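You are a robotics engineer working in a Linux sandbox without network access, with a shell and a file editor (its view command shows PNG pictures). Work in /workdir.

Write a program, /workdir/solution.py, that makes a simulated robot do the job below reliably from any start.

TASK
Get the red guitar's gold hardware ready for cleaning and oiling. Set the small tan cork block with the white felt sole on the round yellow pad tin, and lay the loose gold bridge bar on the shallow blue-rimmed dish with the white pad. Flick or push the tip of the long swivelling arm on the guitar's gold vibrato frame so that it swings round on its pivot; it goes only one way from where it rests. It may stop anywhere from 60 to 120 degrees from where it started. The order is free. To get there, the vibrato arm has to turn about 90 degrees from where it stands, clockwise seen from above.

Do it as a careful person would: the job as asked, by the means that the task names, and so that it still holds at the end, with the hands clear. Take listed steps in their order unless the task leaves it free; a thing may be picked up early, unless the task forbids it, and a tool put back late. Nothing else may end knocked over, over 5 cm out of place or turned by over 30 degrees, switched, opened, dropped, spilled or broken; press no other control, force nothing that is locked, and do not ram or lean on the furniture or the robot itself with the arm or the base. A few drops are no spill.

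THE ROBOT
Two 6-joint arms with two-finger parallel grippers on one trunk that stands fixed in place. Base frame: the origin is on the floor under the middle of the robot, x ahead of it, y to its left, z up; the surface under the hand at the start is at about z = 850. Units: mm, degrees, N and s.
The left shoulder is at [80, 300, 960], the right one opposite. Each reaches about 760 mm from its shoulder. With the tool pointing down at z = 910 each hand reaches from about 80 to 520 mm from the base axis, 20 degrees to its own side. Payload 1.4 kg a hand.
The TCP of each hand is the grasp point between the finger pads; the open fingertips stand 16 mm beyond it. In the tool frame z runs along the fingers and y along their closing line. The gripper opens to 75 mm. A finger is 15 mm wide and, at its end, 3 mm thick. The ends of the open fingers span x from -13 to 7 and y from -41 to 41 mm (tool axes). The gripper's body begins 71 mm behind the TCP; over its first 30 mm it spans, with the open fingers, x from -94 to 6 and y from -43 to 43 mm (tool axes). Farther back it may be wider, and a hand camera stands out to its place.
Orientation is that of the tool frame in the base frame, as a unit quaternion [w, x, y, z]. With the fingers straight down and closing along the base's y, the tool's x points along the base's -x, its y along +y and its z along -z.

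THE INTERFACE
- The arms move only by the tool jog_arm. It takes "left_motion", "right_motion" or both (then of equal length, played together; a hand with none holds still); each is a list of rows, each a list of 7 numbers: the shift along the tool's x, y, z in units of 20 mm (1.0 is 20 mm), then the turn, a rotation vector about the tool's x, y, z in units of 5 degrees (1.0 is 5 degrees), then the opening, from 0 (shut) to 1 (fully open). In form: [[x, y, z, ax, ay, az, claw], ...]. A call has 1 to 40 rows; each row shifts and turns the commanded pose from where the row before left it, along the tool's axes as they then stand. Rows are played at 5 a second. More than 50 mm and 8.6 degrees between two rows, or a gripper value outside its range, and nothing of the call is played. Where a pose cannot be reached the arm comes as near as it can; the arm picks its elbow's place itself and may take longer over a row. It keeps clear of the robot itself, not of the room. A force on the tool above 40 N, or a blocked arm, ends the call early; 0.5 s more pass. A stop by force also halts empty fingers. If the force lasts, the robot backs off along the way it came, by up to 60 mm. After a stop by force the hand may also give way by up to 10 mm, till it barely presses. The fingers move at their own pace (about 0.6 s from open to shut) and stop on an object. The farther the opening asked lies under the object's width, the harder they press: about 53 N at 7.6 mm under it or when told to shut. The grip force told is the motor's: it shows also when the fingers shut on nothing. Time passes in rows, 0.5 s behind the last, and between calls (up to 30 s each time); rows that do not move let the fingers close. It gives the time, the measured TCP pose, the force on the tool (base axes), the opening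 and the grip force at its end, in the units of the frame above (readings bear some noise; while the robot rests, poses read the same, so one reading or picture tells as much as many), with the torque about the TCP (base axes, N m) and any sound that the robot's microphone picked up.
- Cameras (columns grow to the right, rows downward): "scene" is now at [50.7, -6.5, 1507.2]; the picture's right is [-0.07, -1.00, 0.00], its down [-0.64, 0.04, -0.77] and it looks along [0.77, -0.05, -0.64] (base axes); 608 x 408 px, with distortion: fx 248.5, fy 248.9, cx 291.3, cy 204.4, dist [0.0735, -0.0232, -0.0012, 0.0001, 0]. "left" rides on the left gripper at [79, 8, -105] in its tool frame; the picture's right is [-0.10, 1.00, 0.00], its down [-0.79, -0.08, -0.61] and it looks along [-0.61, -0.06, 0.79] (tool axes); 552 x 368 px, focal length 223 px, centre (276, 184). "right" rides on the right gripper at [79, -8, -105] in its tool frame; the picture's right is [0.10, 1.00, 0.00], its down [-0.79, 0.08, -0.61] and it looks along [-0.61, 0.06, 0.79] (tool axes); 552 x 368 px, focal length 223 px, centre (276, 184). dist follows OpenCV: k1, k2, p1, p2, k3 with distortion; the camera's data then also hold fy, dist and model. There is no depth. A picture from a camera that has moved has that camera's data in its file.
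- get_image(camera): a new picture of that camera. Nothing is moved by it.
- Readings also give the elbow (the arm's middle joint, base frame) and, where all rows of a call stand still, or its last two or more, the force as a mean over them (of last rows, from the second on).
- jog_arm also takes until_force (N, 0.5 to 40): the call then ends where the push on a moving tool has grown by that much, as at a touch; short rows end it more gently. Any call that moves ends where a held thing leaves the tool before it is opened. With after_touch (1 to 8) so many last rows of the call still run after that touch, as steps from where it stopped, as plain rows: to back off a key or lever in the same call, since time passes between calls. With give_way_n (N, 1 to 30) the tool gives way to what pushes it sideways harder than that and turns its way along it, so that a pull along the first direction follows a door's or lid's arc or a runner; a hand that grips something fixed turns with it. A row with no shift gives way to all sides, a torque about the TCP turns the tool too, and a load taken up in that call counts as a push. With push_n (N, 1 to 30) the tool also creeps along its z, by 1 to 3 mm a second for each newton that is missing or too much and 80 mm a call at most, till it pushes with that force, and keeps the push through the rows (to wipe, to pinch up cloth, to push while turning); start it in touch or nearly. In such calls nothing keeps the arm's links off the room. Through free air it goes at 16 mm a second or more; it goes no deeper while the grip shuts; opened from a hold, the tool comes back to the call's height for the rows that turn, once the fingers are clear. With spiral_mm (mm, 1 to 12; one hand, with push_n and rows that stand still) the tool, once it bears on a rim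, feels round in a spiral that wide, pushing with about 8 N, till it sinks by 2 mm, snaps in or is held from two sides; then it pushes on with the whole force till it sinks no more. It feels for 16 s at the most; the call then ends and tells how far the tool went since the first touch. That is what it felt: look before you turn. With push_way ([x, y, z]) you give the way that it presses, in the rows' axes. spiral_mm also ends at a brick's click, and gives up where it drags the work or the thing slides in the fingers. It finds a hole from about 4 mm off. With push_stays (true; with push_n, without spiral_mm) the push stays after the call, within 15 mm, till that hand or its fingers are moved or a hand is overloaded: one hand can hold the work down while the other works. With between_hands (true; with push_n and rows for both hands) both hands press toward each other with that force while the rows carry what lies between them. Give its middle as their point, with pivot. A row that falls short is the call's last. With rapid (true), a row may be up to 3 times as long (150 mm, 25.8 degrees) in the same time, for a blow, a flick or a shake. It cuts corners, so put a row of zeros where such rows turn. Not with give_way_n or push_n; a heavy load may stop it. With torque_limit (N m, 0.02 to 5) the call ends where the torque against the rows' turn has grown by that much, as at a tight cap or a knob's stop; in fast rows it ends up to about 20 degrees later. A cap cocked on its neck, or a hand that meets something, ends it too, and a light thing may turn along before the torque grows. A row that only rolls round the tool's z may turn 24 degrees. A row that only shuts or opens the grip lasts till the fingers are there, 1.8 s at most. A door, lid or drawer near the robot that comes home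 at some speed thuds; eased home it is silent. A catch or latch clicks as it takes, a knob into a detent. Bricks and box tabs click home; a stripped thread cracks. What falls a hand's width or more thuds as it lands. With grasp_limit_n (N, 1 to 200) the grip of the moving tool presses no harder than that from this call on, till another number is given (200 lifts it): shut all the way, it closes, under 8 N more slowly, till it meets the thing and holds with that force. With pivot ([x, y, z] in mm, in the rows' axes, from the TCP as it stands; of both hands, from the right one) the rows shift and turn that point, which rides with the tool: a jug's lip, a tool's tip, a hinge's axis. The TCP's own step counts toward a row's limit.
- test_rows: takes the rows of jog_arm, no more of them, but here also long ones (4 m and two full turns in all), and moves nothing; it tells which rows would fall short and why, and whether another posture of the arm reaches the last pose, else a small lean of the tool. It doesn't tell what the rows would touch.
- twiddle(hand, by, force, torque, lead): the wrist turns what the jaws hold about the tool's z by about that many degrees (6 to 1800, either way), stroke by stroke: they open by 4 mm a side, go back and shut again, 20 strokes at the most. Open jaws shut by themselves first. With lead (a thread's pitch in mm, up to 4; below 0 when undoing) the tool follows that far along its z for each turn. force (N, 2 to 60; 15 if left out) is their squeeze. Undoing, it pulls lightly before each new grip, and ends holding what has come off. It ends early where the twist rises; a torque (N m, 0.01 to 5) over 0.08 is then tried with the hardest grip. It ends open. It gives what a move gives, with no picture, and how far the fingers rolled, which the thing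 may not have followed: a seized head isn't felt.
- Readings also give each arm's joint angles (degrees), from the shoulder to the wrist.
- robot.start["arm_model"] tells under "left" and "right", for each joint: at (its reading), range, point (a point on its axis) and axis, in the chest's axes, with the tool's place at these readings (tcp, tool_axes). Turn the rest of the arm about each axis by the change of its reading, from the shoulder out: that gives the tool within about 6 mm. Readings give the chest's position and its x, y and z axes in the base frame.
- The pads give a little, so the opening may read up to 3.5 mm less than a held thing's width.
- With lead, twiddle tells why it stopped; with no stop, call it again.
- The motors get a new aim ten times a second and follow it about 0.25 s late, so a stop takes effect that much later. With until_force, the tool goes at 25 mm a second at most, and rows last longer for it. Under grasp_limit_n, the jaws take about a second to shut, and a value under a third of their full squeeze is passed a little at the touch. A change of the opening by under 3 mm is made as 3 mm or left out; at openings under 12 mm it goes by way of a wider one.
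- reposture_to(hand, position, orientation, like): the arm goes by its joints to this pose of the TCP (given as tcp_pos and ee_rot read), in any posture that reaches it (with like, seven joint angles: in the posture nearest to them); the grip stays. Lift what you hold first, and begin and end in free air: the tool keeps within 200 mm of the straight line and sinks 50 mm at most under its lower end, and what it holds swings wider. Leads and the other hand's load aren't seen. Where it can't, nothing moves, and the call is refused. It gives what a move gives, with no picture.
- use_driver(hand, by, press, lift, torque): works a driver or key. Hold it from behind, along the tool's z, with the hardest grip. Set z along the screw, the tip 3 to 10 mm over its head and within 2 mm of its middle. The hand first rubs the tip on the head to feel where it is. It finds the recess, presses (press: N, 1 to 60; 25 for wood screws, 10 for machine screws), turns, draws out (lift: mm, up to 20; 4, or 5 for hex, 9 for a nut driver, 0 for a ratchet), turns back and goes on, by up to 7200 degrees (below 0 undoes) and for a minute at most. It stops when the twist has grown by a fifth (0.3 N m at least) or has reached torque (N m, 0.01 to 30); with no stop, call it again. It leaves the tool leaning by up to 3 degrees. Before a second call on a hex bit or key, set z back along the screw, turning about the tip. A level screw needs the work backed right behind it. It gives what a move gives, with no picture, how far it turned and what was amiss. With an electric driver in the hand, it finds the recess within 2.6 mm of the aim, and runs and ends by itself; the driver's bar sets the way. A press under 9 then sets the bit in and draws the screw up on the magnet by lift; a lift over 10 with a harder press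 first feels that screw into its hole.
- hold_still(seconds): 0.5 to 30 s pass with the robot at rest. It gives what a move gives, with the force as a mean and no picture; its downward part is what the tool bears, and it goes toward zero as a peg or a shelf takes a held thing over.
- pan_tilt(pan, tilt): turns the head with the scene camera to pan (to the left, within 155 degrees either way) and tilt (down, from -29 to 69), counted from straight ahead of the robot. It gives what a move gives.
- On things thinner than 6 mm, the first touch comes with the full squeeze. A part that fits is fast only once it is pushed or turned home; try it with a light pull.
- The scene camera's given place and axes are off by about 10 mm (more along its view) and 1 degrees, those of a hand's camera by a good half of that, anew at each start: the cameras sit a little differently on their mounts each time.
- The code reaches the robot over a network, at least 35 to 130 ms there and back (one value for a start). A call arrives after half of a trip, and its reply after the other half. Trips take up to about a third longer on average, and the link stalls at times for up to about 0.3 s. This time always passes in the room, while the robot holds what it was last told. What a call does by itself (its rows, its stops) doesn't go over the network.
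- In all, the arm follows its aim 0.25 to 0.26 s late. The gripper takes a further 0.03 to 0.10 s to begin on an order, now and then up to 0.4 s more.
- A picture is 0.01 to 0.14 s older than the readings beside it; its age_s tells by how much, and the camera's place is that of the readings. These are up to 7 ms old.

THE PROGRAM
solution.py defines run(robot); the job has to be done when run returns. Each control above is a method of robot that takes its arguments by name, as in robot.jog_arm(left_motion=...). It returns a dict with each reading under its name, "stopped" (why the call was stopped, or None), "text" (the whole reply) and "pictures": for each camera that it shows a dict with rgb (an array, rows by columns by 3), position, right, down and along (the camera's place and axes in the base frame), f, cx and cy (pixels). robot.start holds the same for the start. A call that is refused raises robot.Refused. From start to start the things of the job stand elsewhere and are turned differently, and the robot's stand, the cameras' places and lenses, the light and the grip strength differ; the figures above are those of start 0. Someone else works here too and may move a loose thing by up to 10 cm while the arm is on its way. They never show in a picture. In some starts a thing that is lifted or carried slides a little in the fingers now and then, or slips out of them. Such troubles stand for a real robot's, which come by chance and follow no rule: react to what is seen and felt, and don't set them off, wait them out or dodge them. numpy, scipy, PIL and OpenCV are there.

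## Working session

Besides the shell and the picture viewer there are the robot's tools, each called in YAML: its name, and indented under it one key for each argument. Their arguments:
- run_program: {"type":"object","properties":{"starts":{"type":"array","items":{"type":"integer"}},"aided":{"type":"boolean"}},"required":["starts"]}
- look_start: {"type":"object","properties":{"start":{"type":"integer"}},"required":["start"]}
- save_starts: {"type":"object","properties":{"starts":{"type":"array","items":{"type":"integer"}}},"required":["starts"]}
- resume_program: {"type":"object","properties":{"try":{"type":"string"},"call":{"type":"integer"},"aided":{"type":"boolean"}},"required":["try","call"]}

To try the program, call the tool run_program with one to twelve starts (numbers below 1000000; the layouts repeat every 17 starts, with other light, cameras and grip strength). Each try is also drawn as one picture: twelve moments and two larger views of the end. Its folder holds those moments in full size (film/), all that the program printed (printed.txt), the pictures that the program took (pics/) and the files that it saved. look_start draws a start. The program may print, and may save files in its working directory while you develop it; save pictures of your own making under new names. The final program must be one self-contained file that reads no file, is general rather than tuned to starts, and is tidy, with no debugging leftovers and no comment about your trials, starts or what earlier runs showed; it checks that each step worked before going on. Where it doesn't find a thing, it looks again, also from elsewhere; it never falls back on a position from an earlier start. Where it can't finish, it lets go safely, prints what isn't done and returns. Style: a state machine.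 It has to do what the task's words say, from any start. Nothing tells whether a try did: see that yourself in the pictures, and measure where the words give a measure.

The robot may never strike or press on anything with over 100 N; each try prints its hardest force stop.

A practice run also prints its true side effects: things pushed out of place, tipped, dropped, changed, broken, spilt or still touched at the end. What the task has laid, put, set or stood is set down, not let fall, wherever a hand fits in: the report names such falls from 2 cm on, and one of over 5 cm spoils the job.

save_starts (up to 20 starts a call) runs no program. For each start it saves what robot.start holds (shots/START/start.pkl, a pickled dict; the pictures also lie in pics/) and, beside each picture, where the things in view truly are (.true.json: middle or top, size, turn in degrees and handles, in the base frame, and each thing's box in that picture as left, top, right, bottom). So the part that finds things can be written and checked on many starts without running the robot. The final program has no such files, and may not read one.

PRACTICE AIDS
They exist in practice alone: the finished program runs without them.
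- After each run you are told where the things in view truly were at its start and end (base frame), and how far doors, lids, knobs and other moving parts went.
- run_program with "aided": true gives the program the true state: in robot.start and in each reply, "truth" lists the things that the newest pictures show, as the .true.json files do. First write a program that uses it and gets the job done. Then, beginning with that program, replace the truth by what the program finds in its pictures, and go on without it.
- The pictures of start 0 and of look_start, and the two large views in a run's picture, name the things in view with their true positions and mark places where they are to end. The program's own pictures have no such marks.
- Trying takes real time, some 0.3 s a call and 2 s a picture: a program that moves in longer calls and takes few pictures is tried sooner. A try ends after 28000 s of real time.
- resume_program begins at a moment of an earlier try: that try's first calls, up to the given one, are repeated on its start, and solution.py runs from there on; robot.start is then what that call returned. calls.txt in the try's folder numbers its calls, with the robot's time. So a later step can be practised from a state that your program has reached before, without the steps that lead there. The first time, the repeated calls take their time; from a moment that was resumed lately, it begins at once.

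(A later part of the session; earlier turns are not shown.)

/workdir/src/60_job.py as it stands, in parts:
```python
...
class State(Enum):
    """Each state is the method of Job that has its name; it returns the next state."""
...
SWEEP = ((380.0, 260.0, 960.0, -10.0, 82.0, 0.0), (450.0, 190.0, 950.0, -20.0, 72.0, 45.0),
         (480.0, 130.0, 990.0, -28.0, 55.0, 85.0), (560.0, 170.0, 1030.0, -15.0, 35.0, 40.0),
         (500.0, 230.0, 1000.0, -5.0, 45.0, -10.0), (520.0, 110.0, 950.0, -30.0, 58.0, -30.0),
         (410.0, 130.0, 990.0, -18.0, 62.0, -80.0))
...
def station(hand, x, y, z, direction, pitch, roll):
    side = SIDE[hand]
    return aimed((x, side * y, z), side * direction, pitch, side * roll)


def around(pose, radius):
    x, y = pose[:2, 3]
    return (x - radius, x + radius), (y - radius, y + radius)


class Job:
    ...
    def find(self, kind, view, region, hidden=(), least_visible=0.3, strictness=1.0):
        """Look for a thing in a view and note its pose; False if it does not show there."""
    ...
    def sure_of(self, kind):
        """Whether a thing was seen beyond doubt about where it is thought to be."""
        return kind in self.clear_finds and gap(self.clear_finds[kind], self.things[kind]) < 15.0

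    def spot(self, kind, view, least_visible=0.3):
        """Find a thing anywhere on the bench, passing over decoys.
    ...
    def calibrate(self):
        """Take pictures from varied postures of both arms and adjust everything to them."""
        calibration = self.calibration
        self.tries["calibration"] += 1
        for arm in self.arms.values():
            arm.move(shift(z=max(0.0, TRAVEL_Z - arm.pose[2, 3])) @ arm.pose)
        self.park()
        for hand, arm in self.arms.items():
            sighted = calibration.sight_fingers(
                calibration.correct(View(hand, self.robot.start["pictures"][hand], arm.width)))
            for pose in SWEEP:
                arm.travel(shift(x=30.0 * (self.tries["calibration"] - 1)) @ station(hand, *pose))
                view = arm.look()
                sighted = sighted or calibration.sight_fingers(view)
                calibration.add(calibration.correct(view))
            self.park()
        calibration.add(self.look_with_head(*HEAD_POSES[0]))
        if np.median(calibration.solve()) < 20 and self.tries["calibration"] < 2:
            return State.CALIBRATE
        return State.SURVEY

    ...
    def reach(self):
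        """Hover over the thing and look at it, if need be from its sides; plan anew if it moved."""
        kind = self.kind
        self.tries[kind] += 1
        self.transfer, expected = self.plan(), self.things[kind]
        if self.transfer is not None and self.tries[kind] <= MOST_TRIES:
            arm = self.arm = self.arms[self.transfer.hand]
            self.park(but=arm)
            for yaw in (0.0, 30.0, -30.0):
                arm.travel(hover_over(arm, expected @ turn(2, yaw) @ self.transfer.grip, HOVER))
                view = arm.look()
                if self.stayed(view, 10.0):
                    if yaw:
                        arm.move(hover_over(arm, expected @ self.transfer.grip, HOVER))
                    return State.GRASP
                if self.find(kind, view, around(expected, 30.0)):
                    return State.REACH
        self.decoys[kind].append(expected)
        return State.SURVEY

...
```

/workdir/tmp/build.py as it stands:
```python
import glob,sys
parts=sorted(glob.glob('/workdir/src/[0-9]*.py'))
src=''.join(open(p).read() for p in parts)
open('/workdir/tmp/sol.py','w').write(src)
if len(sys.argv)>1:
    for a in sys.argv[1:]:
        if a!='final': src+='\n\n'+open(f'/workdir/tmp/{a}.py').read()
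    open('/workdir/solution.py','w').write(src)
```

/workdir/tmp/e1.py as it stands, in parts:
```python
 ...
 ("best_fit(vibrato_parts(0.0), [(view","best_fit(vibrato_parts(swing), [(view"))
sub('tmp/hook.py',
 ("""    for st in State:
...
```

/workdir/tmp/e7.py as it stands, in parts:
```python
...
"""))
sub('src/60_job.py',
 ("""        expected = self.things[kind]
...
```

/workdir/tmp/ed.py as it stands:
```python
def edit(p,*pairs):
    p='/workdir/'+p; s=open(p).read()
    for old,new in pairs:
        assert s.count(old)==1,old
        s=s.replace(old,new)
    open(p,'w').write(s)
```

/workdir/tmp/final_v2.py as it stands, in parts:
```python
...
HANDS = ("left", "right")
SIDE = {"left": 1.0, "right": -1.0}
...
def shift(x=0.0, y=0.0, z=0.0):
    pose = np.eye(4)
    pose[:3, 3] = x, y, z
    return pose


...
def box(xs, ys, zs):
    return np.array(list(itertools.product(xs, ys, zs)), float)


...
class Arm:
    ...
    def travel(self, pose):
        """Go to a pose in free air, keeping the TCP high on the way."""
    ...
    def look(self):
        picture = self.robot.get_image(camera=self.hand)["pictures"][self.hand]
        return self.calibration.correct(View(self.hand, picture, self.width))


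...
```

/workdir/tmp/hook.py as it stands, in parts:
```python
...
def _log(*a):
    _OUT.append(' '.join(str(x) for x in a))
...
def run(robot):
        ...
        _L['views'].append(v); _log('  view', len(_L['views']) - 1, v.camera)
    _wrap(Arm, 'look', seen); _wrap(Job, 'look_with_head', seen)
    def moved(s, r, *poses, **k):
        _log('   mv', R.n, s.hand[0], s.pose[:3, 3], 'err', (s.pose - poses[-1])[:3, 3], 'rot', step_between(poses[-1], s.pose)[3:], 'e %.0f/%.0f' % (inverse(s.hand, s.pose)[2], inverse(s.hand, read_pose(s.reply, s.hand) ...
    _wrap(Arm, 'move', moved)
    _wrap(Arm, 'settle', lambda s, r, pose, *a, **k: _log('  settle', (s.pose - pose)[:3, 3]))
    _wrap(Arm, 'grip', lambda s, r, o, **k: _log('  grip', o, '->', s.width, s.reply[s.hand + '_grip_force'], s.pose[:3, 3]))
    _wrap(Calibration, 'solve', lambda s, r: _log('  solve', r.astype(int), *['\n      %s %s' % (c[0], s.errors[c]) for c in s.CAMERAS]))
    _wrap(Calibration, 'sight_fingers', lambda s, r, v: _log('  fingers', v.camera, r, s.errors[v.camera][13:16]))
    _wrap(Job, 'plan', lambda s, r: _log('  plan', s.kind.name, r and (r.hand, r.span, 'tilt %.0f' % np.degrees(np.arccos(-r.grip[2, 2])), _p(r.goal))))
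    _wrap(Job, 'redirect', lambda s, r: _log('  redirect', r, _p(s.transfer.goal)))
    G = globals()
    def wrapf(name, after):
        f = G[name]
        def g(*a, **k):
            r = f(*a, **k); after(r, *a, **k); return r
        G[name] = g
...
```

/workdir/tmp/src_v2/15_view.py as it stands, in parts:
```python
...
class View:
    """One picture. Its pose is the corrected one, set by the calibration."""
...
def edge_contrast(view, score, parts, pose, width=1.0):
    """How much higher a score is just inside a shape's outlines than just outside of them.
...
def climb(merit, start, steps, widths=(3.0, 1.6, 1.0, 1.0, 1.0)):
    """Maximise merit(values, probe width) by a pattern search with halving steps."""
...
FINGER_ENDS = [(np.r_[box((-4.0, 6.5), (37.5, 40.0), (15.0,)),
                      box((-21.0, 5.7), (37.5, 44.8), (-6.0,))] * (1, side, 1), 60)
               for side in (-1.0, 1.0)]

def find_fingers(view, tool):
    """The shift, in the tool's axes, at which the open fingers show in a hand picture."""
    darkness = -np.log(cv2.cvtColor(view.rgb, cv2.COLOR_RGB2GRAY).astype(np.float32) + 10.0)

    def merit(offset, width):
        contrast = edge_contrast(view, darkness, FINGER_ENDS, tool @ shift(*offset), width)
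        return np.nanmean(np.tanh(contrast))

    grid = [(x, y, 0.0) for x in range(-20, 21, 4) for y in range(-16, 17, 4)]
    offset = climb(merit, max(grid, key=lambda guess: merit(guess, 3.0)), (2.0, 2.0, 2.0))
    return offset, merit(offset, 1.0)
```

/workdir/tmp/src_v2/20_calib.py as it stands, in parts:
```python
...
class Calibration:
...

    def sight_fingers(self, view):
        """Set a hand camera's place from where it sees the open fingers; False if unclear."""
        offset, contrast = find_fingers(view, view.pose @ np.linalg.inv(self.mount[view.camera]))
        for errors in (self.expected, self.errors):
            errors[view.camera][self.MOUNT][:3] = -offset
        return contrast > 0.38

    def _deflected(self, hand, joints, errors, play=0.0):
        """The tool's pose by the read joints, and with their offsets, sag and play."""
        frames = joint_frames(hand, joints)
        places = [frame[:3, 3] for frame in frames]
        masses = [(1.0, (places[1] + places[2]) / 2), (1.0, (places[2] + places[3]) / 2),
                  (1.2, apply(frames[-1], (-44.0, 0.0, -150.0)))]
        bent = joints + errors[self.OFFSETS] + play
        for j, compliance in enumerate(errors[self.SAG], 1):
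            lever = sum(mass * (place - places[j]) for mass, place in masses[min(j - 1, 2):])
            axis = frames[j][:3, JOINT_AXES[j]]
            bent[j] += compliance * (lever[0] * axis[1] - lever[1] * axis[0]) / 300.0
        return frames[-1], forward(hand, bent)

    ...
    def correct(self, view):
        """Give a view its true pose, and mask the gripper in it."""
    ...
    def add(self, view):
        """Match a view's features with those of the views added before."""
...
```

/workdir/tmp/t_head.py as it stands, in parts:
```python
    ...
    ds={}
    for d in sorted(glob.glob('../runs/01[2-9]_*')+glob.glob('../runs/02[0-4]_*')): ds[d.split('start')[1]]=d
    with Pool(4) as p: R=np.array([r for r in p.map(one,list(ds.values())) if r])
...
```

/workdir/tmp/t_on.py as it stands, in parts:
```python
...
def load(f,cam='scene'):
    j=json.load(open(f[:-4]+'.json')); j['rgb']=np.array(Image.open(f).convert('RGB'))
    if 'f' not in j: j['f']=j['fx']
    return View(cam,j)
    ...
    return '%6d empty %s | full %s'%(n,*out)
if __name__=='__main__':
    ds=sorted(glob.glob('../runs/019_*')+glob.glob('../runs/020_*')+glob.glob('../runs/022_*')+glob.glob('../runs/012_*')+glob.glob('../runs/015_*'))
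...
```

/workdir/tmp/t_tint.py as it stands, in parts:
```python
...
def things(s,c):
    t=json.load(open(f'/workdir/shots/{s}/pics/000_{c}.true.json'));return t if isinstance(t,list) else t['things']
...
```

View /workdir/tmp/s1.png

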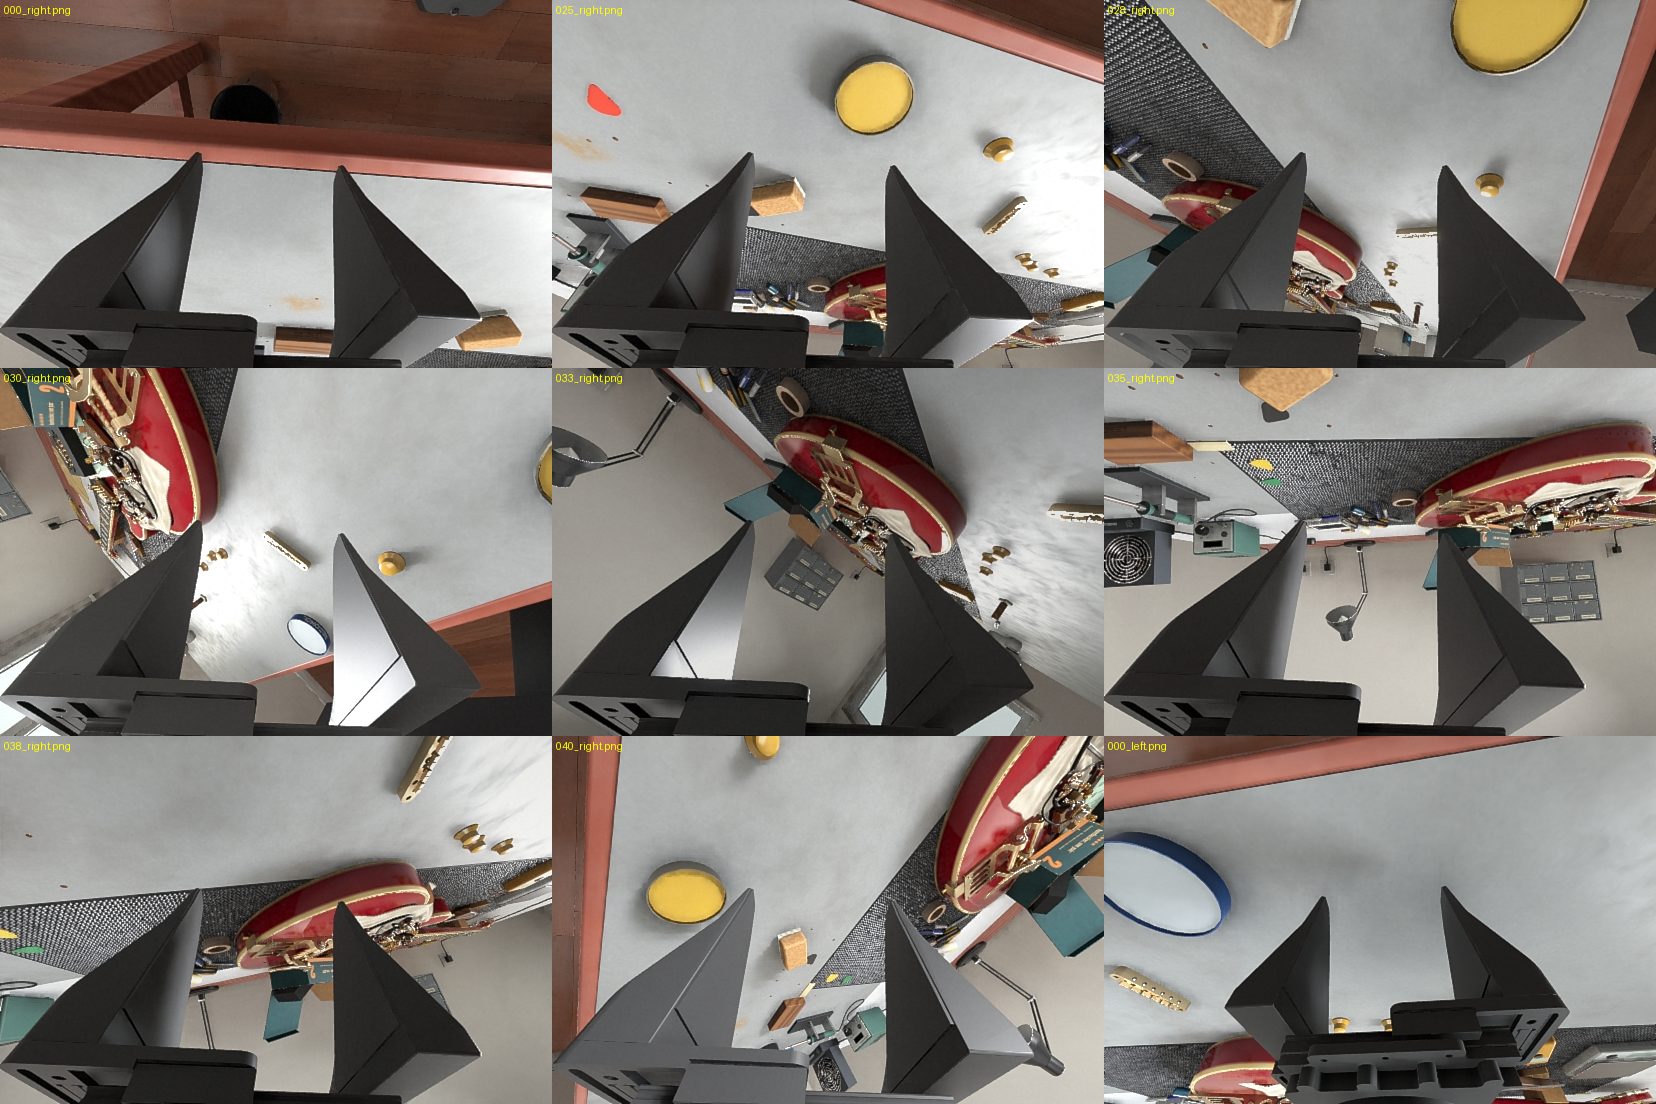

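```bash
cd /workdir/tmp; python3 - <<'EOF'
from ed import edit
s=open('../src/15_view.py').read()
a=s.index('def find_fingers(')
s=s[:a]+'''def find_fingers(views, tool):
    """The shift, in the tool's axes, at which the open fingers show in a hand's pictures.

    In the mean of the pictures only the gripper stays sharp. The tool is that of the first one.
    """
    greys = [cv2.cvtColor(view.rgb, cv2.COLOR_RGB2GRAY).astype(np.float32) for view in views]
    darkness = -np.log(np.array(greys) + 10.0).mean(0)
    camera_axes = tool[:3, :3].T @ views[0].pose[:3, :3]

    def merit(offset, width):
        fingers = tool @ shift(*camera_axes @ offset)
        return np.nansum(np.tanh(edge_contrast(views[0], darkness, FINGER_ENDS, fingers, width)))

    grid = box(range(-24, 25, 3), range(-24, 25, 3), range(-48, 49, 8))
    guesses = sorted(grid, key=lambda guess: merit(guess, 3.0))[-4:]
    offsets = [climb(merit, guess, (2.0, 2.0, 4.0)) for guess in guesses]
    return camera_axes @ max(offsets, key=lambda offset: merit(offset, 1.0))
'''
open('../src/15_view.py','w').write(s)
s=open('../src/20_calib.py').read()
a=s.index('    def sight_fingers('); b=s.index('    def _deflected(')
s=s[:a]+'''    def sight_fingers(self, views):
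        """Set a hand camera's place from where its views show the open fingers."""
        hand = views[0].camera
        offset = find_fingers(views, views[0].pose @ np.linalg.inv(self.mount[hand]))
        for errors in (self.expected, self.errors):
            errors[hand][self.MOUNT][:3] = -offset

'''+s[b:]
open('../src/20_calib.py','w').write(s)
edit('src/60_job.py',('''            sighted = calibration.sight_fingers(
                calibration.correct(View(hand, self.robot.start["pictures"][hand], arm.width)))
            for pose in SWEEP:
                arm.travel(shift(x=30.0 * (self.tries["calibration"] - 1)) @ station(hand, *pose))
                view = arm.look()
                sighted = sighted or calibration.sight_fingers(view)
                calibration.add(calibration.correct(view))
''','''            views = []
            for pose in SWEEP:
                arm.travel(shift(x=30.0 * (self.tries["calibration"] - 1)) @ station(hand, *pose))
                views.append(arm.look())
            calibration.sight_fingers(views)
            for view in views:
                calibration.add(calibration.correct(view))
'''))
edit('tmp/hook.py',("_log('  fingers', v.camera, r, s.errors[v.camera][13:16])","_log('  fingers', v[0].camera, s.errors[v[0].camera][13:16])"))
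EOF
python3 build.py hook; cat > t_fing.py <<'EOF'
import glob,time,sys,importlib.util
from multiprocessing import Pool
from t_on import *
import final_v2 as A
np.set_printoptions(precision=1,suppress=True,linewidth=200)
def nominal(hand):
    s=SIDE[hand]; M=shift(79,8*s,-105)
    R=np.array([[-0.10*s,1,0],[-0.79,-0.08*s,-0.61],[-0.61,-0.06*s,0.79]]).T
    M[:3,:3]=Rotation.from_matrix(R).as_matrix(); return M
def one(d):
    out=[]
    for hand in HANDS:
        fs=sorted(glob.glob(d+f'/pics/*_{hand}.png'))[:8]
        if len(fs)<8: return []
        vs=[load(f,hand) for f in fs]; M=nominal(hand); t0=time.time()
        tool=vs[1].pose@np.linalg.inv(M); off=find_fingers(vs[1:],tool); dt=time.time()-t0
        dark=-np.log(np.array([cv2.cvtColor(v.rgb,cv2.COLOR_RGB2GRAY).astype(np.float32) for v in vs[1:]])+10).mean(0)
        c=np.nanmean(np.tanh(edge_contrast(vs[1],dark,FINGER_ENDS,tool@shift(*off),1.0)))
        for v in vs:
            old,oc=A.find_fingers(v,v.pose@np.linalg.inv(M))
            if oc>0.38: break
        out.append((int(d.split('start')[1]),*(M[:3,:3].T@off),*(M[:3,:3].T@(old-off)),c*100,oc*100,dt))
    return out
if __name__=='__main__':
    ds={}
    for d in sorted(glob.glob('../runs/01[2-9]_*')+glob.glob('../runs/02[0-4]_*')+glob.glob('../runs/032_*')): ds[d.split('start')[1]]=d
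    with Pool(4) as p: R=np.array(sum(p.map(one,list(ds.values())),[]))
    print(len(R),'sd',R[:,1:4].std(0),'mean',R[:,1:4].mean(0),'max',np.abs(R[:,1:4]).max(0)); print('old-new median',np.median(R[:,4:7],0),'mad',np.median(np.abs(R[:,4:7]),0),'c',np.percentile(R[:,7],[0,5,50]),'t',R[:,9].mean())
    print(R[(np.abs(R[:,4:7]).max(1)>2)|(np.abs(R[:,3])>15)])
EOF
python3 t_fing.py
```

```text
128 sd [3.7 3.6 6.5] mean [-0.3  1.3  0.6] max [10.4 10.2 19.5]
old-new median [ 0.  -0.1  0.1] mad [0.  0.1 0.1] c [27.1 30.6 36.4] t 0.8123826701194048
[[ 43330.       2.1      0.6    -19.5      0.      -0.1      0.2     34.8     42.9      0.8]
 [200078.      -3.6      2.     -18.      10.1      6.3     39.2     32.2     17.5      0.4]]
```

```bash
cd /workdir
for r in 200114 199988; do awk '/^REACH/{c++} c>=1' runs/032_start$r/log.txt | grep -v "^   mv\|861.5\] .* c 0.[012]\|find cork\|find pad\|find dish" | cut -c1-100 | awk '/^CARRY/{k++} k<2 && NR<46'; echo; done
```

```text
REACH call 101 t 158.2 cpu 30
  plan bridge bar ('right', 12.0, 'tilt 30', '[400.   4. 850.] 75')
  view 26 right
  find bridge bar [540.4  31.5 850. ] 64 c 0.34 v 1.00
  find bridge bar [540.4  31.5 850. ] 64 c 0.34 v 1.00
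  view 27 right
  find bridge bar [540.2  62.  850. ] 60 c 0.52 v 1.00
  find bridge bar [540.2  62.  850. ] 60 c 0.52 v 1.00
REACH call 105 t 166.7 cpu 33
  plan bridge bar ('right', 12.0, 'tilt 40', '[400.   4. 850.] 60')
  view 28 right
  find bridge bar [542.9  75.2 850. ] 60 c 0.45 v 1.00
  find bridge bar [542.9  75.2 850. ] 60 c 0.45 v 1.00
  view 29 right
  find bridge bar [548.3  72.9 850. ] 62 c 0.58 v 1.00
  find bridge bar [548.3  72.9 850. ] 62 c 0.58 v 1.00
REACH call 109 t 172.5 cpu 35
  plan bridge bar ('right', 12.0, 'tilt 40', '[400.   4. 850.] 60')
  view 30 right
  find bridge bar [544.   77.1 850. ] 61 c 0.39 v 1.00
  find bridge bar [544.   77.1 850. ] 61 c 0.39 v 1.00
  view 31 right
  find bridge bar [549.   74.3 850. ] 61 c 0.55 v 1.00
GRASP call 114 t 180.2 cpu 36
  settle [-0.9  0.3 -0.1]
  view 32 right
  find bridge bar [543.2  75.  850. ] 61 c 0.41 v 1.00
  grip 75.0 -> 75.1 0.1 [545.8  70.3 933. ]
REACH call 120 t 191.6 cpu 37
  plan bridge bar ('right', 12.0, 'tilt 40', '[400.   4. 850.] 60')
  view 33 right
  find bridge bar [544.1  71.8 850. ] 60 c 0.46 v 1.00
  find bridge bar [544.1  71.8 850. ] 60 c 0.46 v 1.00
  view 34 right
  find bridge bar [549.1  74.9 850. ] 60 c 0.54 v 1.00
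GRASP call 125 t 197.9 cpu 38
  settle [1.9 1.7 1.2]
  view 35 right
  find bridge bar [595.6 164.6 850. ] 58 c 0.45 v 1.00
  grip 75.0 -> 75.1 0.0 [548.1  72.2 934.9]
REACH call 129 t 205.4 cpu 39
  plan bridge bar ('left', 12.0, 'tilt 40', '[441.2 231.2 861.5] 75')
  view 36 left
  find bridge bar [546.2  77.8 850. ] 59 c 0.64 v 1.00
GRASP call 132 t 214.8 cpu 39

REACH call 100 t 149.0 cpu 25
  plan bridge bar ('left', 12.0, 'tilt 30', '[471.8 187.1 861.5] 45')
  view 26 left
  find bridge bar [460.9 -24.1 850. ] 22 c 0.50 v 1.00
GRASP call 102 t 154.1 cpu 25
  settle [-0.   0.7 -2.2]
  view 27 left
  find bridge bar [456.6  38.  850. ] 147 c 0.72 v 0.93
  grip 75.0 -> 74.7 0.2 [457.5 -22.7 930.9]
REACH call 106 t 160.6 cpu 26
  plan bridge bar ('left', 12.0, 'tilt 30', '[471.8 187.1 861.5] 45')
  view 28 left
  find bridge bar [456.7  37.4 850. ] 147 c 0.75 v 1.00
  find bridge bar [456.7  37.4 850. ] 147 c 0.75 v 1.00
REACH call 108 t 162.1 cpu 27
  plan bridge bar ('left', 12.0, 'tilt 15', '[471.8 187.1 861.5] 165')
  view 29 left
  find bridge bar [457.1  42.7 850. ] 150 c 0.57 v 1.00
GRASP call 110 t 165.7 cpu 28
  settle [-2.2  0.4 -2.8]
  view 30 left
  find bridge bar [457.1  40.9 850. ] 149 c 0.56 v 1.00
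  settle [-1.5 -0.1 -0.8]
  grip 0.0 -> 11.1 53.1 [454.7  42.5 867.6]
CARRY call 115 t 172.0 cpu 28
  settle [ 1.6 -0.5  0.8]
  !! 118 left joints allow a turn about the tool's z of: [120.0, -120.0] ; stopped in row 1 (left ha
  grip 32.0 -> 32.1 0.0 [458.   43.4 903.3]
  grip 75.0 -> 75.0 0.2 [456.3  44.4 936.6]
SURVEY call 121 t 179.8 cpu 28
  view 31 scene
  find bridge bar [462.5  51.6 850. ] 142 c 0.83 v 1.00
CHOOSE call 124 t 183.7 cpu 30
REACH call 124 t 183.7 cpu 30
  plan cork block ('right', 36.0, 'tilt 15', '[ 476.4 -268.2  861.5] 0')
  view 32 right
GRASP call 126 t 188.5 cpu 30
  settle [-2.1 -0.5  1.7]
  view 33 right
  settle [-0.8 -0.2 -0.2]
  grip 0.0 -> 35.1 53.3 [492.  -95.2 876.4]
```

```bash
cd /workdir/tmp; python3 - <<'EOF'
from ed import edit
edit('src/60_job.py',
('self.things[kind]) < 15.0\n\n    def spot(','self.things[kind]) < 30.0\n\n    def spot('),
('''                if self.find(kind, view, around(expected, 30.0)):
                    return State.REACH
''','''                if self.find(kind, view, around(expected, 30.0)) and self.sure_of(kind):
                    return State.REACH
                self.things[kind] = expected
'''))
EOF
python3 build.py hook
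```

```text
(no output)
```

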